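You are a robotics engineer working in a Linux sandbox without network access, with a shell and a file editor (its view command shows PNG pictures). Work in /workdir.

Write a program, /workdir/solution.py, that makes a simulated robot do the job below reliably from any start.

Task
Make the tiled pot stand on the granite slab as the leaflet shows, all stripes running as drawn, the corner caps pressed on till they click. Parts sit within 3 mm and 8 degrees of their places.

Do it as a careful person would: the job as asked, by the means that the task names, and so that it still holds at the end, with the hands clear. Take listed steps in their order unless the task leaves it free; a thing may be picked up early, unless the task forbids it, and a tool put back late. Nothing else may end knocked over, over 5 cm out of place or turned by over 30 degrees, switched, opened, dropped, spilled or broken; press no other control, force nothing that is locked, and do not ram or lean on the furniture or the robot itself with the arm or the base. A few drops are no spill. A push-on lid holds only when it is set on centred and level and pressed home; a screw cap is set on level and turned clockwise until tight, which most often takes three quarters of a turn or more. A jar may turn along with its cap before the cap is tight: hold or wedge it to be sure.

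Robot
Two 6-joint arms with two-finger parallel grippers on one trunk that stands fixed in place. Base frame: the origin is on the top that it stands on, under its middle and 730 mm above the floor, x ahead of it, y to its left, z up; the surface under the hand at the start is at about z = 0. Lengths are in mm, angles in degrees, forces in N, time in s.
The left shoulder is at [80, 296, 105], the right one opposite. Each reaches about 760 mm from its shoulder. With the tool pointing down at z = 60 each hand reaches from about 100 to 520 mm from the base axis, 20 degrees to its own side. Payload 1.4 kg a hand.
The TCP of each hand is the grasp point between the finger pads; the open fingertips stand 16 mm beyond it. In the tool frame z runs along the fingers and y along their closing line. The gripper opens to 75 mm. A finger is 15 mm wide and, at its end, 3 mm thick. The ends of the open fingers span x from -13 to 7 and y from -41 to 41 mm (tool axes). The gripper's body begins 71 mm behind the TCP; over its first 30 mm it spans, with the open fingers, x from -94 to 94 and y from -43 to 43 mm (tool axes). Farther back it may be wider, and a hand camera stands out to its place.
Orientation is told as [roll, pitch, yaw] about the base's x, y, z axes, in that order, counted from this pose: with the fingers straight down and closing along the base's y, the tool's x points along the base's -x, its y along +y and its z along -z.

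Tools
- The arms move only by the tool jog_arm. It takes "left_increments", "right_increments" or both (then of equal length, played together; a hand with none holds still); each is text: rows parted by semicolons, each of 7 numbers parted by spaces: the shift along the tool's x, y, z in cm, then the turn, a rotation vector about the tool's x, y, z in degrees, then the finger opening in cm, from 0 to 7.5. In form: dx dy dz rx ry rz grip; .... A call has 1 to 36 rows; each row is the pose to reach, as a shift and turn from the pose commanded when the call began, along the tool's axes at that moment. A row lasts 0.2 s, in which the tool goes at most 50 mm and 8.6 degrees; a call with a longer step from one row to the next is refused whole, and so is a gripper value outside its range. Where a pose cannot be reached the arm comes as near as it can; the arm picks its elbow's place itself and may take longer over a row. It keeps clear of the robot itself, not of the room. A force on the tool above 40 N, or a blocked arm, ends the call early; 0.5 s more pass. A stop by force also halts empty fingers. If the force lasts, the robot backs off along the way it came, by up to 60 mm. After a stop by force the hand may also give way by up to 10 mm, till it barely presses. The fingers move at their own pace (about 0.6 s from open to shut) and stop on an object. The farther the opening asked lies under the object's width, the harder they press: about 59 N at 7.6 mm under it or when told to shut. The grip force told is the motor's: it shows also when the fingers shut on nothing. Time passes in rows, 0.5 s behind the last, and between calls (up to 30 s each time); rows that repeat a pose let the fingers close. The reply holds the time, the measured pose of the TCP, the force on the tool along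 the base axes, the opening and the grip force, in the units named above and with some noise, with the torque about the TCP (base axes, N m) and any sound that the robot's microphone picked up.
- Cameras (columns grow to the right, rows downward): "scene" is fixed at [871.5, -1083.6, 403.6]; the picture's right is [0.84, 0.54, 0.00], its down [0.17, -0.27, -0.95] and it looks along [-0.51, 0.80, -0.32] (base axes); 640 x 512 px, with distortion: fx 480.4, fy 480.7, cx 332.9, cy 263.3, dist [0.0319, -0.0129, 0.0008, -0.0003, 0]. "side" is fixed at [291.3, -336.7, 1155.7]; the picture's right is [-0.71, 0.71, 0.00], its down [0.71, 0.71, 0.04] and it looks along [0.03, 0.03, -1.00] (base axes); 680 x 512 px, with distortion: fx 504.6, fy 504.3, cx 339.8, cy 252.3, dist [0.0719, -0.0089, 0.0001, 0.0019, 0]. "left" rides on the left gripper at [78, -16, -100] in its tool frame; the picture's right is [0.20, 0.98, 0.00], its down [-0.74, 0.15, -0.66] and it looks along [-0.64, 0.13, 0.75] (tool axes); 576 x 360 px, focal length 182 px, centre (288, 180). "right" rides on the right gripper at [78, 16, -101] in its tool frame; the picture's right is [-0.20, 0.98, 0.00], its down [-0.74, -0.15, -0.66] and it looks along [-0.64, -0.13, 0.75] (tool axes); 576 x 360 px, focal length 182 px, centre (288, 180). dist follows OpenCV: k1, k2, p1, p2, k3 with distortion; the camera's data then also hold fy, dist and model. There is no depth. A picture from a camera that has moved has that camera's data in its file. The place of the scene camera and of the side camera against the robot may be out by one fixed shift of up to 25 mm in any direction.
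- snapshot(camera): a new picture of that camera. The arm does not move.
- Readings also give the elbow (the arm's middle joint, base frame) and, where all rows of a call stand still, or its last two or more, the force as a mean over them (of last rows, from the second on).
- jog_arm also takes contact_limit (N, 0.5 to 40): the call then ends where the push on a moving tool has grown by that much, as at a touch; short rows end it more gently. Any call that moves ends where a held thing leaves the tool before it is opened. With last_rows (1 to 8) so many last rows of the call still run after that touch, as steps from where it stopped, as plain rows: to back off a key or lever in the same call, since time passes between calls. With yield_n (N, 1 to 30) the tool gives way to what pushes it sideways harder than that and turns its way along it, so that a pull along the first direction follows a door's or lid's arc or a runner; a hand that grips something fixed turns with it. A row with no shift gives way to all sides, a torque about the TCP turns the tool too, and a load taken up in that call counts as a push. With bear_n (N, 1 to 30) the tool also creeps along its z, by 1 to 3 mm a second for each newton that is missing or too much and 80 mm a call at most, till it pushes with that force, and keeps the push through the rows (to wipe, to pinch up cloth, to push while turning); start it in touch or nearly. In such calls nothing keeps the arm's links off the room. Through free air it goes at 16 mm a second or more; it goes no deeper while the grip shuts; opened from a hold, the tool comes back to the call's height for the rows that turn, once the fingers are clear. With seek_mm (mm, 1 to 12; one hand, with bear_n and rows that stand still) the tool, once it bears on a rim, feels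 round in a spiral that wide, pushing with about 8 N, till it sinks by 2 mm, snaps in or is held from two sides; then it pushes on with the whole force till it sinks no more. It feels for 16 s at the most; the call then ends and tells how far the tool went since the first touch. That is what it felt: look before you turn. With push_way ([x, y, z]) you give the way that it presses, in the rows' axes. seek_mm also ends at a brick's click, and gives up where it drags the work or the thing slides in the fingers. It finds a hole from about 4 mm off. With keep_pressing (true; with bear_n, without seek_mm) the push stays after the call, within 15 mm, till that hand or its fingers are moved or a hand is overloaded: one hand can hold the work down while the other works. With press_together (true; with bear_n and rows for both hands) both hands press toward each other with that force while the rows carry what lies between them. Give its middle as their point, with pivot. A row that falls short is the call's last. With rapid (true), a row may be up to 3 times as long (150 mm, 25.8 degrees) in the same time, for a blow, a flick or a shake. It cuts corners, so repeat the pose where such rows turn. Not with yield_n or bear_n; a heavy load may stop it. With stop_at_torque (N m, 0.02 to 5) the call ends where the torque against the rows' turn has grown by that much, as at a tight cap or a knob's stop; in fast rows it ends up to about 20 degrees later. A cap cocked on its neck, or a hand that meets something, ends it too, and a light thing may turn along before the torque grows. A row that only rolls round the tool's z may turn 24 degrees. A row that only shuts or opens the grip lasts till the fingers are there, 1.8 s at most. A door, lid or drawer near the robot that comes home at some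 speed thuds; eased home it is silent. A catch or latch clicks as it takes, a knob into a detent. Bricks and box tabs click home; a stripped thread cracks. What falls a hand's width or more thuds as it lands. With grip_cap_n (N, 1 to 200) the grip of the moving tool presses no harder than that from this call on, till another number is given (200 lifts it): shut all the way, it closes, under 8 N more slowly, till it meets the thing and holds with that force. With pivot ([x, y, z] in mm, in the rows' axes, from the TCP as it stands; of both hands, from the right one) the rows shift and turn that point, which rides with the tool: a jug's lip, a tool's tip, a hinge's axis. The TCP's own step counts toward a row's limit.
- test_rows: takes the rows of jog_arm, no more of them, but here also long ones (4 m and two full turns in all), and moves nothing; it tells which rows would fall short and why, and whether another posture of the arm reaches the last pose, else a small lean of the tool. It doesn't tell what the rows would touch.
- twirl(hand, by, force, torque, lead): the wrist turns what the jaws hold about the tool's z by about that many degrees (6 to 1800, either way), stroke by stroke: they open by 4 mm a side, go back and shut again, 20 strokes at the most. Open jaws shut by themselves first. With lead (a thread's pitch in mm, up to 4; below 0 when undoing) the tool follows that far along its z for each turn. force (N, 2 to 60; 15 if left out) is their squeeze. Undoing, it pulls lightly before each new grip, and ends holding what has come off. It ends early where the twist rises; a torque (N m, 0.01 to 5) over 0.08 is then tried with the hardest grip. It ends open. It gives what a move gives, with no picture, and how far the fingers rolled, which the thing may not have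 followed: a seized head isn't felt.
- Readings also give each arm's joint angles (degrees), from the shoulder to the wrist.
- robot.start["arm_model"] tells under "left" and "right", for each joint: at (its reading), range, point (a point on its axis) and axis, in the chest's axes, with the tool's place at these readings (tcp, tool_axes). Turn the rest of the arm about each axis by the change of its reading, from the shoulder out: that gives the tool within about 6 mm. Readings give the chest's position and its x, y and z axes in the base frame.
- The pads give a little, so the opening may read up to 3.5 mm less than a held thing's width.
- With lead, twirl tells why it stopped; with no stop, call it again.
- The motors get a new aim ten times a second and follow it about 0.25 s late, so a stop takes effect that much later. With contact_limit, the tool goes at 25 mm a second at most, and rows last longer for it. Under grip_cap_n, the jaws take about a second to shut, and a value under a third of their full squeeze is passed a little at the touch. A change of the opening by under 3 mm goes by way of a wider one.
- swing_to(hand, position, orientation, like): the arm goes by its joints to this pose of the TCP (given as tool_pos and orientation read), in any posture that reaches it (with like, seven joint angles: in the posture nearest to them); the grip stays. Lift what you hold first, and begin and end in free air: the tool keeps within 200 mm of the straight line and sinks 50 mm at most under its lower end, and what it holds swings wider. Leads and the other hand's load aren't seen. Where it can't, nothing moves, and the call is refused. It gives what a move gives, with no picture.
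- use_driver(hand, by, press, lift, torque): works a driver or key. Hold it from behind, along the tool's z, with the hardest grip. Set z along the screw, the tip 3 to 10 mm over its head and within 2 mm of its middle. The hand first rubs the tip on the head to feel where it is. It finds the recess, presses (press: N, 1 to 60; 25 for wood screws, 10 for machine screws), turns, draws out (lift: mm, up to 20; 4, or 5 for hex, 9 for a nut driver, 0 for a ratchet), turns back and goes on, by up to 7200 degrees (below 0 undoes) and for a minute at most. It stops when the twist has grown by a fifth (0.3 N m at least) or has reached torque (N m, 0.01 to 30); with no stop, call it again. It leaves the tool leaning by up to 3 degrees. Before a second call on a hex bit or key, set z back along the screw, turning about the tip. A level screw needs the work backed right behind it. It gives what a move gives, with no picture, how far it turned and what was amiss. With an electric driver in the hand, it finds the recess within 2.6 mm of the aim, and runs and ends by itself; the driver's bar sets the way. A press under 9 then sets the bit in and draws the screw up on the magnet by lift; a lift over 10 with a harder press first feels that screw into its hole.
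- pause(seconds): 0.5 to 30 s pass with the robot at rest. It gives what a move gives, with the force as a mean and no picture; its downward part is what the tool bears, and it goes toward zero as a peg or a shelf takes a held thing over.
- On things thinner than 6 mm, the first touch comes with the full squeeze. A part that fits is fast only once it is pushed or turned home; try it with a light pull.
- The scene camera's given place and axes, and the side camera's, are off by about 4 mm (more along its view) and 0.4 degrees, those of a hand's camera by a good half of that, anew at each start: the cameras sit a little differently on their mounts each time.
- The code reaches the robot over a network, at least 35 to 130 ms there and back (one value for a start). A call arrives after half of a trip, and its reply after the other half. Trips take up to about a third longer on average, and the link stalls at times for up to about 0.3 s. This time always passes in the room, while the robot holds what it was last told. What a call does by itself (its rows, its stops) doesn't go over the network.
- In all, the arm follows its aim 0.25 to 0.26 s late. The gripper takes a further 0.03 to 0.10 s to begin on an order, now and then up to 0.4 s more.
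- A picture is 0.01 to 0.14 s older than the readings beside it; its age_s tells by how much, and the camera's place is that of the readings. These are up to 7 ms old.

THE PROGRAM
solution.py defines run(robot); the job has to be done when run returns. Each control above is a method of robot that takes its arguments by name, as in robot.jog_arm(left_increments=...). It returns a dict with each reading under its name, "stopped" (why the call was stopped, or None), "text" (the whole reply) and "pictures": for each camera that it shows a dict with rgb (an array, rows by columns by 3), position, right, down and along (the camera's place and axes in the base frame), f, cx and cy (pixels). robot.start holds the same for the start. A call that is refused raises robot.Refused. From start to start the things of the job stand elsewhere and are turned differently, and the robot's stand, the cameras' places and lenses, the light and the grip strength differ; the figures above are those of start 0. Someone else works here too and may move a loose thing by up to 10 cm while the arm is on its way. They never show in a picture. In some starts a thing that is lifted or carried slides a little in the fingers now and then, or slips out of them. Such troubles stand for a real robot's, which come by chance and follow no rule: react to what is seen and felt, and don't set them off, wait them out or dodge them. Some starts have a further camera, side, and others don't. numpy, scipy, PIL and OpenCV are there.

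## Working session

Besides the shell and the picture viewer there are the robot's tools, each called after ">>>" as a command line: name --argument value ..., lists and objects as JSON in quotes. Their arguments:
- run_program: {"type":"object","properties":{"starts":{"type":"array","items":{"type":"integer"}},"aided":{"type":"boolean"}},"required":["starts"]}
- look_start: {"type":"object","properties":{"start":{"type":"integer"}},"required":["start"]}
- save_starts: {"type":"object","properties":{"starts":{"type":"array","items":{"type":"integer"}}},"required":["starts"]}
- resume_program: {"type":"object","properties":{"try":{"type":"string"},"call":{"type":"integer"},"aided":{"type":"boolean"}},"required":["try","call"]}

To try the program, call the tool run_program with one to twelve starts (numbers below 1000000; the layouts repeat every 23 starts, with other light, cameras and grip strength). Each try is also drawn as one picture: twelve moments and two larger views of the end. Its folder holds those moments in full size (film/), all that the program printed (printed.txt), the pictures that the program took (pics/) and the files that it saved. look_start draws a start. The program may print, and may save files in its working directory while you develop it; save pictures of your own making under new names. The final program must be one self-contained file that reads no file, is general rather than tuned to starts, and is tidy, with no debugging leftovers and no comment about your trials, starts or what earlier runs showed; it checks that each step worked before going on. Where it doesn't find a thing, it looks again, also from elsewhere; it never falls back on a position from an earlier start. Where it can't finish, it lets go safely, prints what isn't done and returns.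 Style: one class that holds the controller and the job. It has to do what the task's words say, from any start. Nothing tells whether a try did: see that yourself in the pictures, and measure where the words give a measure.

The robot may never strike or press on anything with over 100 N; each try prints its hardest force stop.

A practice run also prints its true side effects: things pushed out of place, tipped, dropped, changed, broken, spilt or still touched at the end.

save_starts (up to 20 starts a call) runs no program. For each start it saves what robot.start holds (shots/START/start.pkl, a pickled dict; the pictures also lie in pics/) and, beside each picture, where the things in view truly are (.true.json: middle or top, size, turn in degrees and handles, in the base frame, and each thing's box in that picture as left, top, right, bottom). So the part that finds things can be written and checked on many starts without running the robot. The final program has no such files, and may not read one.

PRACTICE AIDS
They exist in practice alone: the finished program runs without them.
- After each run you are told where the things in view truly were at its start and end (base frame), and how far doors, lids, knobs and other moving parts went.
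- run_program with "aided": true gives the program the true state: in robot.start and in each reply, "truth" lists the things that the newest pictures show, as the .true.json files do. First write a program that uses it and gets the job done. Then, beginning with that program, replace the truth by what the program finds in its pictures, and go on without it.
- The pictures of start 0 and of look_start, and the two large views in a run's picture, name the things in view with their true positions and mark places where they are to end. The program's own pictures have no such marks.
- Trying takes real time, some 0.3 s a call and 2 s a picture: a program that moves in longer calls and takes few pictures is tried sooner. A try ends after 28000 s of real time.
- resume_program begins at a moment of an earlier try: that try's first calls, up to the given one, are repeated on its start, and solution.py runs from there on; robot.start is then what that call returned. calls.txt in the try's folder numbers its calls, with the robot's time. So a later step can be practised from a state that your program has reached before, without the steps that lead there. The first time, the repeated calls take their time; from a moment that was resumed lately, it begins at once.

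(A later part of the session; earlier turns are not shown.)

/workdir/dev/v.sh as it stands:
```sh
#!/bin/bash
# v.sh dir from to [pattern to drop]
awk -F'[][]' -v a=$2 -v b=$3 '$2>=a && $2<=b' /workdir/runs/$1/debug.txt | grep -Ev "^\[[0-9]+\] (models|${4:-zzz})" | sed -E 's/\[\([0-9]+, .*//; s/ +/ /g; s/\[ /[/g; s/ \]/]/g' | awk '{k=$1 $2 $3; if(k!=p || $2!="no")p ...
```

>>> run_program --starts '[230,248,244,218,220,207,208,210,212,217,222,223]'

```text
start 230: the program ran to its end; ended at 1019 s after 520 calls; force stops 0; side effects: none; picture: runs/027_start230/film.png
truly, at the start (base frame, mm): granite slab middle [354.0, -350.0, 12.0], turned -101.0 degrees; brown centre tile middle [222.0, -155.0, 6.0], turned 66.0 degrees; grey striped tile middle [328.0, 144.0, 6.0], turned -51.0 degrees; grey striped tile middle [168.0, -54.0, 6.0], turned 28.0 degrees; grey striped tile middle [53.0, -115.0, 6.0], turned -52.0 degrees; grey striped tile middle [128.0, -209.0, 6.0], turned -47.0 degrees; cream striped tile middle [410.0, -74.0, 6.0], turned -94.0 degrees; cream striped tile middle [225.0, 132.0, 6.0], turned 179.0 degrees; cream striped tile middle [349.0, 23.0, 6.0], turned 69.0 degrees; cream striped tile middle [247.0, -13.0, 6.0], turned -60.0 degrees; walnut edge strip middle [583.0, -421.0, 6.0], turned 21.0 degrees; walnut edge strip middle [588.0, -256.0, 6.0], turned -107.0 degrees; walnut edge strip middle [464.0, -598.0, 6.0], turned 145.0 degrees; walnut edge strip middle [781.0, -356.0, 6.0], turned -84.0 degrees; brass corner cap middle [573.0, -140.0, 6.0], turned -124.0 degrees; brass corner cap middle [473.0, -176.0, 6.0], turned -168.0 degrees
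truly, at the end (base frame, mm): granite slab middle [354.0, -350.0, 12.0], turned -101.0 degrees; brown centre tile middle [354.0, -350.0, 22.0], turned -101.0 degrees; grey striped tile middle [365.0, -298.0, 22.0], turned -12.0 degrees; grey striped tile middle [303.0, -340.0, 22.0], turned -101.0 degrees; grey striped tile middle [344.0, -401.0, 22.0], turned 168.0 degrees; grey striped tile middle [405.0, -360.0, 22.0], turned 78.0 degrees; cream striped tile middle [314.0, -288.0, 22.0], turned -101.0 degrees; cream striped tile middle [395.0, -411.0, 22.0], turned 79.0 degrees; cream striped tile middle [415.0, -309.0, 22.0], turned -11.0 degrees; cream striped tile middle [293.0, -390.0, 22.0], turned 169.0 degrees; walnut edge strip middle [373.0, -262.0, 22.0], turned -12.0 degrees; walnut edge strip middle [266.0, -332.0, 22.0], turned 79.0 degrees; walnut edge strip middle [337.0, -438.0, 22.0], turned 169.0 degrees; walnut edge strip middle [442.0, -368.0, 22.0], turned 78.0 degrees; brass corner cap middle [460.0, -280.0, 23.0], turned -156.0 degrees; brass corner cap middle [284.0, -244.0, 23.0], turned 91.0 degrees

start 248: the program ran to its end; ended at 1026 s after 556 calls; force stops 0; side effects: none; picture: runs/027_start248/film.png
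truly, at the start (base frame, mm): granite slab middle [322.0, -133.0, 12.0], turned -92.0 degrees; brown centre tile middle [475.0, 48.0, 6.0], turned 47.0 degrees; grey striped tile middle [36.0, 150.0, 6.0], turned -159.0 degrees; grey striped tile middle [115.0, 65.0, 6.0], turned 157.0 degrees; grey striped tile middle [254.0, 267.0, 6.0], turned -98.0 degrees; grey striped tile middle [469.0, 197.0, 6.0], turned 176.0 degrees; cream striped tile middle [285.0, 78.0, 6.0], turned -31.0 degrees; cream striped tile middle [482.0, -65.0, 6.0], turned 122.0 degrees; cream striped tile middle [391.0, 50.0, 6.0], turned -147.0 degrees; cream striped tile middle [159.0, -102.0, 6.0], turned 131.0 degrees; walnut edge strip middle [319.0, -551.0, 6.0], turned 154.0 degrees; walnut edge strip middle [101.0, -459.0, 6.0], turned 84.0 degrees; walnut edge strip middle [500.0, -437.0, 6.0], turned -14.0 degrees; walnut edge strip middle [213.0, -348.0, 6.0], turned -41.0 degrees; brass corner cap middle [415.0, -369.0, 6.0], turned 63.0 degrees; brass corner cap middle [444.0, -321.0, 6.0], turned 127.0 degrees
truly, at the end (base frame, mm):

start 244: the program ran to its end; ended at 1150 s after 597 calls; force stops 0; side effects: none; picture: runs/027_start244/film.png
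truly, at the start (base frame, mm): granite slab middle [330.0, 150.0, 12.0], turned -90.0 degrees; brown centre tile middle [359.0, 359.0, 6.0], turned -60.0 degrees; grey striped tile middle [187.0, 433.0, 6.0], turned -121.0 degrees; grey striped tile middle [442.0, 307.0, 6.0], turned -138.0 degrees; grey striped tile middle [350.0, 456.0, 6.0], turned 54.0 degrees; grey striped tile middle [333.0, 547.0, 6.0], turned 174.0 degrees; cream striped tile middle [169.0, 524.0, 6.0], turned 77.0 degrees; cream striped tile middle [188.0, 332.0, 6.0], turned -66.0 degrees; cream striped tile middle [456.0, 477.0, 6.0], turned 43.0 degrees; cream striped tile middle [485.0, 154.0, 6.0], turned 113.0 degrees; walnut edge strip middle [138.0, 78.0, 6.0], turned 59.0 degrees; walnut edge strip middle [297.0, -267.0, 6.0], turned 22.0 degrees; walnut edge strip middle [523.0, -120.0, 6.0], turned -5.0 degrees; walnut edge strip middle [261.0, -169.0, 6.0], turned -28.0 degrees; brass corner cap middle [112.0, 178.0, 6.0], turned -28.0 degrees; brass corner cap middle [356.0, -68.0, 6.0], turned -134.0 degrees
truly, at the end (base frame, mm): granite slab middle [330.0, 150.0, 12.0], turned -90.0 degrees; brown centre tile middle [330.0, 150.0, 22.0], turned -90.0 degrees; grey striped tile middle [278.0, 150.0, 22.0], turned -90.0 degrees; grey striped tile middle [382.0, 151.0, 22.0], turned -90.0 degrees; grey striped tile middle [330.0, 202.0, 22.0], turned 0.0 degrees; grey striped tile middle [330.0, 98.0, 22.0], turned 0.0 degrees; cream striped tile middle [278.0, 202.0, 22.0], turned 90.0 degrees; cream striped tile middle [382.0, 202.0, 22.0], turned 0.0 degrees; cream striped tile middle [278.0, 98.0, 22.0], turned 0.0 degrees; cream striped tile middle [382.0, 98.0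, 22.0], turned 90.0 degrees; walnut edge strip middle [240.0, 151.0, 22.0], turned 90.0 degrees; walnut edge strip middle [331.0, 61.0, 22.0], turned 1.0 degrees; walnut edge strip middle [420.0, 150.0, 22.0], turned -90.0 degrees; walnut edge strip middle [330.0, 240.0, 22.0], turned 0.0 degrees; brass corner cap middle [420.0, 240.0, 23.0], turned -68.0 degrees; brass corner cap middle [241.0, 240.0, 23.0], turned 15.0 degrees

start 218: the program ran to its end; ended at 2003 s after 855 calls; force stops 0; side effects: none; picture: runs/027_start218/film.png
truly, at the start (base frame, mm): granite slab middle [410.0, 156.0, 12.0], turned -135.0 degrees; brown centre tile middle [484.0, 611.0, 6.0], turned -26.0 degrees; grey striped tile middle [337.0, 356.0, 6.0], turned -142.0 degrees; grey striped tile middle [794.0, 231.0, 6.0], turned 101.0 degrees; grey striped tile middle [611.0, 211.0, 6.0], turned 66.0 degrees; grey striped tile middle [500.0, 424.0, 6.0], turned -81.0 degrees; cream striped tile middle [757.0, 418.0, 6.0], turned 47.0 degrees; cream striped tile middle [598.0, 390.0, 6.0], turned -147.0 degrees; cream striped tile middle [553.0, 275.0, 6.0], turned -45.0 degrees; cream striped tile middle [625.0, 312.0, 6.0], turned 37.0 degrees; walnut edge strip middle [355.0, -22.0, 6.0], turned -41.0 degrees; walnut edge strip middle [206.0, 255.0, 6.0], turned 139.0 degrees; walnut edge strip middle [263.0, -71.0, 6.0], turned -46.0 degrees; walnut edge strip middle [82.0, -85.0, 6.0], turned -162.0 degrees; brass corner cap middle [187.0, -124.0, 6.0], turned 149.0 degrees; brass corner cap middle [338.0, -69.0, 6.0], turned -31.0 degrees
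truly, at the end (base frame, mm): granite slab middle [410.0, 155.0, 12.0], turned -135.0 degrees; brown centre tile middle [484.0, 611.0, 6.0], turned -26.0 degrees; grey striped tile middle [337.0, 356.0, 6.0], turned -142.0 degrees; grey striped tile middle [794.0, 231.0, 6.0], turned 101.0 degrees; grey striped tile middle [611.0, 211.0, 6.0], turned 66.0 degrees; grey striped tile middle [500.0, 424.0, 6.0], turned -81.0 degrees; cream striped tile middle [757.0, 418.0, 6.0], turned 47.0 degrees; cream striped tile middle [598.0, 390.0, 6.0], turned -147.0 degrees; cream striped tile middle [553.0, 275.0, 6.0], turned -45.0 degrees; cream striped tile middle [625.0, 312.0, 6.0], turned 37.0 degrees; walnut edge strip middle [474.0, 91.0, 22.0], turned 45.0 degrees; walnut edge strip middle [347.0, 92.0, 22.0], turned 135.0 degrees; walnut edge strip middle [477.0, 222.0, 26.0], turned -45.0 degrees; walnut edge strip middle [347.0, 219.0, 22.0], turned 45.0 degrees; brass corner cap middle [410.0, 29.0, 23.0], turned 172.0 degrees; brass corner cap middle [410.0, 282.0, 22.0], turned 4.0 degrees
^^^^^^^^^^^^^^^^^^^^^^^^^^^^^^
  File "solution.py", line 1267, in travel
    there = path is not None and self.follow(arm, path)
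                                 ~~~~~~~~~~~^^^^^^^^^^^
  File "solution.py", line 1252, in follow
    played = self.play(arm, paced(arm.side, path, 36, 7.5))
  File "solution.py", line 1189, in play
    reply = self.read(self.robot.jog_arm(**{arm.name + "_increments": text}, **options))
                      ~~~~~~~~~~~~~~~~~~^^^^^^^^^^^^^^^^^^^^^^^^^^^^^^^^^^^^^^^^^^^^^^^
  File "solution.py", line 2494, in f
    if r.get('clock', 0) > LIMIT: raise DevLimit('dev limit')
                                  ^^^^^^^^^^^^^^^^^^^^^^^^^^^
<run_path>.DevLimit: dev limit

start 220: the program ran to its end; ended at 1061 s after 533 calls; force stops 0; side effects: none; picture: runs/027_start220/film.png
truly, at the start (base frame, mm): granite slab middle [330.0, -150.0, 12.0], turned -90.0 degrees; brown centre tile middle [301.0, 173.0, 6.0], turned 90.0 degrees; grey striped tile middle [134.0, 191.0, 6.0], turned 103.0 degrees; grey striped tile middle [492.0, -105.0, 6.0], turned -164.0 degrees; grey striped tile middle [218.0, 106.0, 6.0], turned 139.0 degrees; grey striped tile middle [126.0, -27.0, 6.0], turned -48.0 degrees; cream striped tile middle [424.0, 281.0, 6.0], turned 32.0 degrees; cream striped tile middle [398.0, 104.0, 6.0], turned -28.0 degrees; cream striped tile middle [171.0, -132.0, 6.0], turned -52.0 degrees; cream striped tile middle [405.0, 15.0, 6.0], turned -19.0 degrees; walnut edge strip middle [426.0, -302.0, 6.0], turned -173.0 degrees; walnut edge strip middle [257.0, -380.0, 6.0], turned -155.0 degrees; walnut edge strip middle [203.0, -516.0, 6.0], turned -171.0 degrees; walnut edge strip middle [461.0, -512.0, 6.0], turned -91.0 degrees; brass corner cap middle [139.0, -325.0, 6.0], turned -93.0 degrees; brass corner cap middle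 [183.0, -231.0, 6.0], turned 23.0 degrees
truly, at the end (base frame, mm): granite slab middle [330.0, -150.0, 12.0], turned -90.0 degrees; brown centre tile middle [330.0, -150.0, 22.0], turned 0.0 degrees; grey striped tile middle [382.0, -150.0, 22.0], turned 90.0 degrees; grey striped tile middle [330.0, -98.0, 22.0], turned 180.0 degrees; grey striped tile middle [330.0, -202.0, 22.0], turned -180.0 degrees; grey striped tile middle [278.0, -150.0, 22.0], turned -90.0 degrees; cream striped tile middle [382.0, -98.0, 22.0], turned 0.0 degrees; cream striped tile middle [382.0, -201.0, 22.0], turned -90.0 degrees; cream striped tile middle [278.0, -202.0, 22.0], turned 180.0 degrees; cream striped tile middle [278.0, -98.0, 22.0], turned -90.0 degrees; walnut edge strip middle [330.0, -240.0, 22.0], turned -180.0 degrees; walnut edge strip middle [331.0, -61.0, 22.0], turned 180.0 degrees; walnut edge strip middle [419.0, -150.0, 22.0], turned -90.0 degrees; walnut edge strip middle [241.0, -151.0, 22.0], turned 90.0 degrees; brass corner cap middle [420.0, -61.0, 23.0], turned 109.0 degrees; brass corner cap middle [241.0, -240.0, 23.0], turned -37.0 degrees

start 207: the program ran to its end; ended at 1045 s after 548 calls; force stops 0; side effects: none; picture: runs/027_start207/film.png
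truly, at the start (base frame, mm): granite slab middle [354.0, -350.0, 12.0], turned -101.0 degrees; brown centre tile middle [222.0, -155.0, 6.0], turned 66.0 degrees; grey striped tile middle [328.0, 144.0, 6.0], turned -51.0 degrees; grey striped tile middle [168.0, -54.0, 6.0], turned 28.0 degrees; grey striped tile middle [53.0, -115.0, 6.0], turned -52.0 degrees; grey striped tile middle [128.0, -209.0, 6.0], turned -47.0 degrees; cream striped tile middle [410.0, -74.0, 6.0], turned -94.0 degrees; cream striped tile middle [225.0, 132.0, 6.0], turned 179.0 degrees; cream striped tile middle [349.0, 23.0, 6.0], turned 69.0 degrees; cream striped tile middle [247.0, -13.0, 6.0], turned -60.0 degrees; walnut edge strip middle [583.0, -421.0, 6.0], turned 21.0 degrees; walnut edge strip middle [588.0, -256.0, 6.0], turned -107.0 degrees; walnut edge strip middle [464.0, -598.0, 6.0], turned 145.0 degrees; walnut edge strip middle [781.0, -356.0, 6.0], turned -84.0 degrees; brass corner cap middle [573.0, -140.0, 6.0], turned -124.0 degrees; brass corner cap middle [473.0, -176.0, 6.0], turned -168.0 degrees
truly, at the end (base frame, mm): granite slab middle [354.0, -350.0, 12.0], turned -101.0 degrees; brown centre tile middle [354.0, -349.0, 22.0], turned -102.0 degrees; grey striped tile middle [364.0, -298.0, 22.0], turned -11.0 degrees; grey striped tile middle [303.0, -339.0, 22.0], turned -102.0 degrees; grey striped tile middle [344.0, -401.0, 22.0], turned 169.0 degrees; grey striped tile middle [406.0, -360.0, 22.0], turned -102.0 degrees; cream striped tile middle [313.0, -288.0, 22.0], turned -101.0 degrees; cream striped tile middle [395.0, -411.0, 22.0], turned 78.0 degrees; cream striped tile middle [416.0, -309.0, 22.0], turned -12.0 degrees; cream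 striped tile middle [293.0, -391.0, 22.0], turned 168.0 degrees; walnut edge strip middle [371.0, -262.0, 22.0], turned -11.0 degrees; walnut edge strip middle [442.0, -367.0, 22.0], turned -102.0 degrees; walnut edge strip middle [267.0, -332.0, 22.0], turned -102.0 degrees; walnut edge strip middle [336.0, -437.0, 22.0], turned 168.0 degrees; brass corner cap middle [424.0, -455.0, 22.0], turned 173.0 degrees; brass corner cap middle [284.0, -244.0, 23.0], turned 90.0 degrees

start 208: the program ran to its end; ended at 2006 s after 805 calls; force stops 0; side effects: none; picture: runs/027_start208/film.png
truly, at the start (base frame, mm): granite slab middle [418.0, 169.0, 12.0], turned -136.0 degrees; brown centre tile middle [378.0, 534.0, 6.0], turned -33.0 degrees; grey striped tile middle [273.0, 285.0, 6.0], turned 146.0 degrees; grey striped tile middle [629.0, 156.0, 6.0], turned -107.0 degrees; grey striped tile middle [419.0, 441.0, 6.0], turned -151.0 degrees; grey striped tile middle [577.0, 220.0, 6.0], turned -50.0 degrees; cream striped tile middle [616.0, 400.0, 6.0], turned 22.0 degrees; cream striped tile middle [517.0, 299.0, 6.0], turned -124.0 degrees; cream striped tile middle [714.0, 190.0, 6.0], turned -140.0 degrees; cream striped tile middle [682.0, 465.0, 6.0], turned -150.0 degrees; walnut edge strip middle [263.0, 29.0, 6.0], turned -40.0 degrees; walnut edge strip middle [344.0, -99.0, 6.0], turned -158.0 degrees; walnut edge strip middle [206.0, -37.0, 6.0], turned 172.0 degrees; walnut edge strip middle [124.0, -151.0, 6.0], turned -39.0 degrees; brass corner cap middle [325.0, 350.0, 6.0], turned 171.0 degrees; brass corner cap middle [252.0, 117.0, 6.0], turned 73.0 degrees
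truly, at the end (base frame, mm): granite slab middle [418.0, 168.0, 12.0], turned -136.0 degrees; brown centre tile middle [378.0, 534.0, 6.0], turned -33.0 degrees; grey striped tile middle [273.0, 285.0, 6.0], turned 146.0 degrees; grey striped tile middle [629.0, 156.0, 6.0], turned -107.0 degrees; grey striped tile middle [419.0, 441.0, 6.0], turned -151.0 degrees; grey striped tile middle [577.0, 220.0, 6.0], turned -50.0 degrees; cream striped tile middle [616.0, 400.0, 6.0], turned 22.0 degrees; cream striped tile middle [517.0, 299.0, 6.0], turned -124.0 degrees; cream striped tile middle [714.0, 190.0, 6.0], turned -140.0 degrees; cream striped tile middle [682.0, 465.0, 6.0], turned -150.0 degrees; walnut edge strip middle [353.0, 105.0, 22.0], turned -46.0 degrees; walnut edge strip middle [486.0, 100.0, 26.0], turned -136.0 degrees; walnut edge strip middle [482.0, 231.0, 22.0], turned 134.0 degrees; walnut edge strip middle [355.0, 232.0, 22.0], turned 44.0 degrees; brass corner cap middle [420.0, 295.0, 23.0], turned 137.0 degrees; brass corner cap middle [416.0, 42.0, 23.0], turned -83.0 degrees
^^^^^^^^^^^^^^^^^^^^^^^^^^^^^^
  File "solution.py", line 1267, in travel
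    there = path is not None and self.follow(arm, path)
                                 ~~~~~~~~~~~^^^^^^^^^^^
  File "solution.py", line 1252, in follow
    played = self.play(arm, paced(arm.side, path, 36, 7.5))
  File "solution.py", line 1189, in play
    reply = self.read(self.robot.jog_arm(**{arm.name + "_increments": text}, **options))
                      ~~~~~~~~~~~~~~~~~~^^^^^^^^^^^^^^^^^^^^^^^^^^^^^^^^^^^^^^^^^^^^^^^
  File "solution.py", line 2494, in f
    if r.get('clock', 0) > LIMIT: raise DevLimit('dev limit')
                                  ^^^^^^^^^^^^^^^^^^^^^^^^^^^
<run_path>.DevLimit: dev limit

start 210: the program ran to its end; ended at 1201 s after 632 calls; force stops 0; side effects: none; picture: runs/027_start210/film.png
truly, at the start (base frame, mm): granite slab middle [465.0, -181.0, 12.0], turned -132.0 degrees; brown centre tile middle [379.0, 165.0, 6.0], turned 15.0 degrees; grey striped tile middle [274.0, 58.0, 6.0], turned 35.0 degrees; grey striped tile middle [269.0, -72.0, 6.0], turned 37.0 degrees; grey striped tile middle [157.0, -12.0, 6.0], turned 25.0 degrees; grey striped tile middle [298.0, 268.0, 6.0], turned -23.0 degrees; cream striped tile middle [355.0, -46.0, 6.0], turned -87.0 degrees; cream striped tile middle [185.0, 249.0, 6.0], turned 39.0 degrees; cream striped tile middle [119.0, -194.0, 6.0], turned 68.0 degrees; cream striped tile middle [300.0, -249.0, 6.0], turned -118.0 degrees; walnut edge strip middle [408.0, -394.0, 6.0], turned -73.0 degrees; walnut edge strip middle [542.0, -327.0, 6.0], turned 33.0 degrees; walnut edge strip middle [640.0, -324.0, 6.0], turned 41.0 degrees; walnut edge strip middle [700.0, -357.0, 6.0], turned -153.0 degrees; brass corner cap middle [551.0, -409.0,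 6.0], turned 22.0 degrees; brass corner cap middle [741.0, -416.0, 6.0], turned -165.0 degrees
truly, at the end (base frame, mm): granite slab middle [465.0, -181.0, 12.0], turned -132.0 degrees; brown centre tile middle [465.0, -182.0, 22.0], turned 48.0 degrees; grey striped tile middle [504.0, -216.0, 22.0], turned -132.0 degrees; grey striped tile middle [431.0, -220.0, 22.0], turned -42.0 degrees; grey striped tile middle [426.0, -147.0, 22.0], turned -132.0 degrees; grey striped tile middle [500.0, -143.0, 22.0], turned -42.0 degrees; cream striped tile middle [469.0, -255.0, 22.0], turned -132.0 degrees; cream striped tile middle [461.0, -107.0, 22.0], turned -132.0 degrees; cream striped tile middle [539.0, -177.0, 22.0], turned 138.0 degrees; cream striped tile middle [392.0, -185.0, 22.0], turned 138.0 degrees; walnut edge strip middle [406.0, -248.0, 22.0], turned -42.0 degrees; walnut edge strip middle [399.0, -122.0, 22.0], turned 48.0 degrees; walnut edge strip middle [532.0, -241.0, 22.0], turned 48.0 degrees; walnut edge strip middle [525.0, -114.0, 22.0], turned -41.0 degrees; brass corner cap middle [592.0, -174.0, 22.0], turned 46.0 degrees; brass corner cap middle [458.0, -55.0, 23.0], turned -158.0 degrees

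start 212: the program ran to its end; ended at 1273 s after 664 calls; force stops 0; side effects: none; picture: runs/027_start212/film.png
truly, at the start (base frame, mm): granite slab middle [400.0, -145.0, 12.0], turned -45.0 degrees; brown centre tile middle [-4.0, -127.0, 6.0], turned -20.0 degrees; grey striped tile middle [223.0, 225.0, 6.0], turned -157.0 degrees; grey striped tile middle [84.0, -95.0, 6.0], turned -143.0 degrees; grey striped tile middle [155.0, -17.0, 6.0], turned 138.0 degrees; grey striped tile middle [174.0, -117.0, 6.0], turned -89.0 degrees; cream striped tile middle [324.0, 150.0, 6.0], turned -88.0 degrees; cream striped tile middle [231.0, -287.0, 6.0], turned 48.0 degrees; cream striped tile middle [576.0, -108.0, 6.0], turned -58.0 degrees; cream striped tile middle [285.0, 34.0, 6.0], turned -30.0 degrees; walnut edge strip middle [487.0, -427.0, 6.0], turned -146.0 degrees; walnut edge strip middle [580.0, -253.0, 6.0], turned 70.0 degrees; walnut edge strip middle [599.0, -580.0, 6.0], turned -88.0 degrees; walnut edge strip middle [798.0, -321.0, 6.0], turned 178.0 degrees; brass corner cap middle [493.0, -322.0, 6.0], turned 97.0 degrees; brass corner cap middle [268.0, -233.0, 6.0], turned 116.0 degrees
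truly, at the end (base frame, mm): granite slab middle [400.0, -145.0, 12.0], turned -45.0 degrees; brown centre tile middle [399.0, -145.0, 22.0], turned -45.0 degrees; grey striped tile middle [436.0, -108.0, 22.0], turned 135.0 degrees; grey striped tile middle [437.0, -182.0, 22.0], turned 45.0 degrees; grey striped tile middle [363.0, -109.0, 22.0], turned 45.0 degrees; grey striped tile middle [363.0, -182.0, 22.0], turned -45.0 degrees; cream striped tile middle [474.0, -145.0, 22.0], turned 135.0 degrees; cream striped tile middle [326.0, -145.0, 22.0], turned -45.0 degrees; cream striped tile middle [399.0, -72.0, 22.0], turned -135.0 degrees; cream striped tile middle [400.0, -218.0, 22.0], turned -135.0 degrees; walnut edge strip middle [336.0, -81.0, 22.0], turned -135.0 degrees; walnut edge strip middle [463.0, -208.0, 22.0], turned 45.0 degrees; walnut edge strip middle [337.0, -209.0, 22.0], turned -45.0 degrees; walnut edge strip middle [463.0, -82.0, 22.0], turned -45.0 degrees; brass corner cap middle [400.0, -272.0, 23.0], turned -82.0 degrees; brass corner cap middle [273.0, -145.0, 23.0], turned 45.0 degrees

start 217: the program ran to its end; ended at 1730 s after 859 calls; force stops 0; side effects: none; picture: runs/027_start217/film.png
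truly, at the start (base frame, mm): granite slab middle [336.0, 58.0, 12.0], turned -91.0 degrees; brown centre tile middle [395.0, 511.0, 6.0], turned 118.0 degrees; grey striped tile middle [129.0, 94.0, 6.0], turned -37.0 degrees; grey striped tile middle [136.0, 232.0, 6.0], turned -178.0 degrees; grey striped tile middle [534.0, 288.0, 6.0], turned -30.0 degrees; grey striped tile middle [256.0, 239.0, 6.0], turned 160.0 degrees; cream striped tile middle [351.0, 297.0, 6.0], turned -62.0 degrees; cream striped tile middle [184.0, 422.0, 6.0], turned 73.0 degrees; cream striped tile middle [449.0, 297.0, 6.0], turned -153.0 degrees; cream striped tile middle [176.0, 315.0, 6.0], turned -178.0 degrees; walnut edge strip middle [39.0, -181.0, 6.0], turned 7.0 degrees; walnut edge strip middle [198.0, -364.0, 6.0], turned -14.0 degrees; walnut edge strip middle [338.0, -283.0, 6.0], turned -113.0 degrees; walnut edge strip middle [379.0, -132.0, 6.0], turned 164.0 degrees; brass corner cap middle [104.0, -117.0, 6.0], turned -10.0 degrees; brass corner cap middle [249.0, -276.0, 6.0], turned -81.0 degrees
truly, at the end (base frame, mm): granite slab middle [336.0, 58.0, 12.0], turned -91.0 degrees; brown centre tile middle [336.0, 58.0, 22.0], turned 90.0 degrees; grey striped tile middle [335.0, 7.0, 22.0], turned -1.0 degrees; grey striped tile middle [388.0, 57.0, 22.0], turned -91.0 degrees; grey striped tile middle [336.0, 111.0, 22.0], turned 180.0 degrees; grey striped tile middle [284.0, 59.0, 22.0], turned 89.0 degrees; cream striped tile middle [283.0, 7.0, 22.0], turned 180.0 degrees; cream striped tile middle [284.0, 111.0, 22.0], turned -91.0 degrees; cream striped tile middle [389.0, 110.0, 22.0], turned 179.0 degrees; cream striped tile middle [387.0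, 5.0, 22.0], turned -91.0 degrees; walnut edge strip middle [337.0, 148.0, 22.0], turned 0.0 degrees; walnut edge strip middle [247.0, 59.0, 22.0], turned 90.0 degrees; walnut edge strip middle [426.0, 58.0, 22.0], turned -91.0 degrees; walnut edge strip middle [334.0, -31.0, 22.0], turned 179.0 degrees; brass corner cap middle [425.0, -32.0, 23.0], turned 175.0 degrees; brass corner cap middle [246.0, -30.0, 23.0], turned 75.0 degrees

start 222: the program ran to its end; ended at 788 s after 445 calls; force stops 0; side effects: none; picture: runs/027_start222/film.png
truly, at the start (base frame, mm): granite slab middle [343.0, -11.0, 12.0], turned 177.0 degrees; brown centre tile middle [157.0, 52.0, 6.0], turned -102.0 degrees; grey striped tile middle [294.0, 186.0, 6.0], turned 23.0 degrees; grey striped tile middle [324.0, 435.0, 6.0], turned -88.0 degrees; grey striped tile middle [505.0, 326.0, 6.0], turned 16.0 degrees; grey striped tile middle [158.0, 425.0, 6.0], turned -34.0 degrees; cream striped tile middle [285.0, 263.0, 6.0], turned 165.0 degrees; cream striped tile middle [27.0, 121.0, 6.0], turned 144.0 degrees; cream striped tile middle [418.0, 201.0, 6.0], turned 109.0 degrees; cream striped tile middle [176.0, 262.0, 6.0], turned 105.0 degrees; walnut edge strip middle [292.0, -144.0, 6.0], turned 2.0 degrees; walnut edge strip middle [369.0, -216.0, 6.0], turned 1.0 degrees; walnut edge strip middle [461.0, -335.0, 6.0], turned -175.0 degrees; walnut edge strip middle [225.0, -369.0, 6.0], turned 123.0 degrees; brass corner cap middle [145.0, -75.0, 6.0], turned -94.0 degrees; brass corner cap middle [178.0, -141.0, 6.0], turned 165.0 degrees
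truly, at the end (base frame, mm): granite slab middle [343.0, -11.0, 12.0], turned 177.0 degrees; brown centre tile middle [343.0, -11.0, 22.0], turned -92.0 degrees; grey striped tile middle [345.0, 41.0, 22.0], turned -2.0 degrees; grey striped tile middle [291.0, -9.0, 22.0], turned -92.0 degrees; grey striped tile middle [395.0, -13.0, 22.0], turned 88.0 degrees; grey striped tile middle [340.0, -63.0, 22.0], turned 177.0 degrees; cream striped tile middle [293.0, 43.0, 22.0], turned 87.0 degrees; cream striped tile middle [392.0, -65.0, 22.0], turned -92.0 degrees; cream striped tile middle [289.0, -60.0, 22.0], turned -3.0 degrees; cream striped tile middle [397.0, 38.0, 22.0], turned -2.0 degrees; walnut edge strip middle [433.0, -15.0, 22.0], turned 87.0 degrees; walnut edge strip middle [347.0, 79.0, 22.0], turned -3.0 degrees; walnut edge strip middle [339.0, -101.0, 22.0], turned 177.0 degrees; walnut edge strip middle [253.0, -8.0, 22.0], turned -93.0 degrees; brass corner cap middle [428.0, -105.0, 23.0], turned -8.0 degrees; brass corner cap middle [250.0, -96.0, 22.0], turned 113.0 degrees

start 223: the program ran to its end; ended at 1077 s after 566 calls; force stops 0; side effects: none; picture: runs/027_start223/film.png
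truly, at the start (base frame, mm): granite slab middle [410.0, -226.0, 12.0], turned -45.0 degrees; brown centre tile middle [172.0, -227.0, 6.0], turned 151.0 degrees; grey striped tile middle [171.0, 42.0, 6.0], turned -42.0 degrees; grey striped tile middle [135.0, -115.0, 6.0], turned 70.0 degrees; grey striped tile middle [34.0, -167.0, 6.0], turned -61.0 degrees; grey striped tile middle [249.0, -26.0, 6.0], turned 59.0 degrees; cream striped tile middle [339.0, 96.0, 6.0], turned -34.0 degrees; cream striped tile middle [258.0, 148.0, 6.0], turned -17.0 degrees; cream striped tile middle [247.0, -139.0, 6.0], turned 60.0 degrees; cream striped tile middle [200.0, -341.0, 6.0], turned -46.0 degrees; walnut edge strip middle [514.0, -397.0, 6.0], turned 60.0 degrees; walnut edge strip middle [746.0, -386.0, 6.0], turned -144.0 degrees; walnut edge strip middle [594.0, -532.0, 6.0], turned -31.0 degrees; walnut edge strip middle [512.0, -305.0, 6.0], turned -137.0 degrees; brass corner cap middle [487.0, -585.0, 6.0], turned 36.0 degrees; brass corner cap middle [334.0, -355.0, 6.0], turned -160.0 degrees
truly, at the end (base frame, mm): granite slab middle [410.0, -226.0, 12.0], turned -45.0 degrees; brown centre tile middle [410.0, -227.0, 22.0], turned 135.0 degrees; grey striped tile middle [447.0, -263.0, 22.0], turned -135.0 degrees; grey striped tile middle [373.0, -263.0, 22.0], turned -45.0 degrees; grey striped tile middle [447.0, -190.0, 22.0], turned -45.0 degrees; grey striped tile middle [373.0, -190.0, 22.0], turned -135.0 degrees; cream striped tile middle [410.0, -300.0, 22.0], turned -135.0 degrees; cream striped tile middle [483.0, -226.0, 22.0], turned -45.0 degrees; cream striped tile middle [410.0, -153.0, 22.0], turned 45.0 degrees; cream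 striped tile middle [337.0, -227.0, 22.0], turned -45.0 degrees; walnut edge strip middle [347.0, -290.0, 22.0], turned 135.0 degrees; walnut edge strip middle [473.0, -163.0, 22.0], turned -45.0 degrees; walnut edge strip middle [473.0, -290.0, 22.0], turned 45.0 degrees; walnut edge strip middle [347.0, -164.0, 22.0], turned -135.0 degrees; brass corner cap middle [537.0, -226.0, 23.0], turned 90.0 degrees; brass corner cap middle [284.0, -226.0, 22.0], turned -106.0 degrees
```

```bash
cd /workdir/dev; ls; ls ../runs | tail -15; ./v.sh 027_start218 0 2000 'UNPERCH|choose|slab|hole|rod|lost|stuck' | tail -80
```

```text
__pycache__
a.png
b.png
body.pkl
build.sh
c.png
cal.pkl
det.pkl
f1.py
fits0.pkl
fits1.pkl
guard.pkl
h.py
harness.py
insp.pkl
kin.py
lagdata.pkl
leaf.pkl
mont.py
off.py
p10.py
p11.py
p12.py
p13.py
p14.py
p15.py
p16.py
p2.py
p3.py
p4.py
p5.py
p6.py
p7.py
p8.py
p9.py
p_tidy.py
pres.pkl
rep
rp.py
shade.pkl
shw.py
src
strips.pkl
sub.py
t1.py
t10.py
t100.py
t101.py
t102.py
t103.py
t104.py
t105.py
t106.py
t107.py
t108.py
t109.py
t11.py
t110.py
t111.py
t112.py
t113.py
t114.py
t115.py
t116.py
t117.py
t118.py
t12.py
t13.py
t14.py
t15.py
t16.py
t17.py
t18.py
t19.py
t2.py
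t20.py
t21.py
t22.py
t23.py
t24.py
t25.py
t26.py
t27.py
t28.py
t29.py
t3.py
t30.py
t31.py
t32.py
t33.py
t34.py
t35.py
t36.py
t37.py
t38.py
t39.py
t4.py
t40.py
t41.py
t42.py
t43.py
t44.py
t45.py
t46.py
t47.py
t48.py
t49.py
t5.py
t50.py
t51.py
t52.py
t53.py
t54.py
t55.py
t56.py
t57.py
t58.py
t59.py
t6.py
t60.py
t61.py
t62.py
t63.py
t64.py
t65.py
t66.py
t67.py
t68.py
t69.py
t7.py
t70.py
t71.py
t72.py
t73.py
t74.py
t75.py
t76.py
t77.py
t78.py
t79.py
t8.py
t80.py
t81.py
t82.py
t83.py
t84.py
t85.py
t86.py
t87.py
t88.py
t89.py
t9.py
t90.py
t91.py
t92.py
t93.py
t94.py
t95.py
t96.py
t97.py
t98.py
t99.py
tm.py
v.sh
v0.py
x_blind.py
x_drag.py
x_drop.py
x_guard.py
x_open.py
x_perch.py
x_rel.py
x_survey.py
x_swing.py
zerr.pkl
026_start248
026_start249
026_start250
027_start207
027_start208
027_start210
027_start212
027_start217
027_start218
027_start220
027_start222
027_start223
027_start230
027_start244
027_start248
[706] search strip left 1.56 9
[710] search strip left 1.20 9
[713] search strip left 0.89 9
[716] search strip left 0.77 9
[718] search strip left 0.71 9
[722] search strip right 0.31 9
[724] search strip right 0.21 9
[728] search strip left 0.19 9
[731] JUDGE strip [-11.07 0.89 5.84 -0.79 3.23 1.93] 0.63 0.88 False 
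[731] search slab strip 9
[734] JUDGE strip [-1.35 3.7 2.61 -0.83 0.66 -0.16] 0.74 0.99 False 
[734] search slab strip 9
[736] JUDGE strip [1.29 4.11 2.91 -0.85 1.85 -0.07] 0.71 0.81 False 
[736] search slab strip 9
[738] JUDGE strip [-0.53 -0.25 3.27 -0.84 -0.75 -1.63] 0.77 0.00 False 
[738] search slab strip 9
[740] JUDGE strip [0.05 1.17 2.85 2.4 0.14 -0.3] 0.64 0.00 False 
[740] search slab strip 10
[740] shove strip left [493. 224.73] [20.77 18.77 -0.] 20.00 [0. 0. 18.96]
[743] part strip [0. -0.32 0.16 0.06 0. 1.91] z 0.16 0.25 0.00
[743] near []
[746] search strip left 28.06 9
[748] search strip left 11.92 9
[750] search strip left 6.47 9
[752] search strip left 3.50 9
[754] search strip left 3.07 9
[757] search strip left 2.26 9
[760] search strip left 1.70 9
[763] search strip left 1.30 9
[766] search strip left 0.97 9
[768] search strip left 0.97 9
[771] search strip left 0.54 9
[774] search strip left 0.47 9
[778] search strip right 0.29 9
[781] search strip right 0.18 9
[786] JUDGE strip [0.26 3.44 1.13 0.84 -0.09 -0.36] 0.72 0.00 False 
[786] search slab strip 9
[789] JUDGE strip [-0.21 3.69 2.24 -1.48 2.04 0.34] 0.79 1.00 False 
[789] search slab strip 9
[791] JUDGE strip [-0.22 3.97 3.59 -0.08 -2.94 -1.21] 0.72 0.64 False 
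[791] search slab strip 9
[793] JUDGE strip [-1.05 -0.6 3.36 0.41 -0.54 -1.22] 0.74 0.00 False 
[793] search slab strip 9
[795] JUDGE strip [-0.32 1.37 2.75 2.6 -0.14 -0.5] 0.61 0.00 False 
[795] search slab strip 10
[795] shove strip left [459.62 250.82] [32.91 2.48 0.] 20.00 [72.36 20.68 3.46]
[797] part strip [14.07 0.17 -10.96 0.27 -0.15 -0.04] z -9.84 0.45 0.82
[798] descend [0.08 0.99 0.57 1.6 0.21 -0.05] [0.28 0.65 0.77 0.87 0.54 0.31] [-4.5 0.6 11.8]
[799] pressed [-11.9 2.2 16.6] [0.11 -3.82 -5.47] [1.72 -0.13 6.45] [32.91 2.48 0.]
[802] part strip [-0. 4.23 -0.2 -0. -0. -0.17] z -0.20 0.17 0.00
[802] near []
[804] search strip left 36.75 9
[806] search strip left 8.24 9
[808] search strip left 6.71 9
[810] search strip left 3.07 9
[813] search strip left 2.86 9
[816] search strip left 1.79 9
[818] search strip left 1.79 9
[820] search strip left 1.31 9
[823] search strip left 0.70 9
[827] search strip left 0.62 9
[829] search strip left 0.52 9
[833] search strip right 0.27 9
[835] search strip right 0.26 9
[840] search strip left 0.19 9
[843] JUDGE strip [-5.33 1.99 4.15 1.49 0.81 0.4] 0.60 0.85 False 
[843] search slab strip 9
[846] JUDGE strip [0.68 4. 1.88 -0.92 3.06 0.81] 0.78 0.93 False 
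[846] search slab strip 9
[848] JUDGE strip [1.9 3.97 3.52 -0.38 -1.92 -0.83] 0.68 0.67 False 
[848] search slab strip 9
[850] JUDGE strip [-1.11 -1.14 3.81 -1.02 -0.54 -1.4] 0.73 0.00 False 
[850] search slab strip 9
[852] JUDGE strip [0.13 1.18 2.9 2.28 -0.35 -0.95] 0.67 0.00 False 
[852] search slab strip 10
[852] shove strip left [517.28 199.62] [20.77 18.78 -0.] 20.00 [0. 0. 18.96]
[854] part strip [-6.48 -2.71 -0.33 -0.03 0.01 2.15] z -0.33 0.17 0.00
[854] near []
[855] Traceback (most recent call last):
[855] cpu 223.00 rss 480
```

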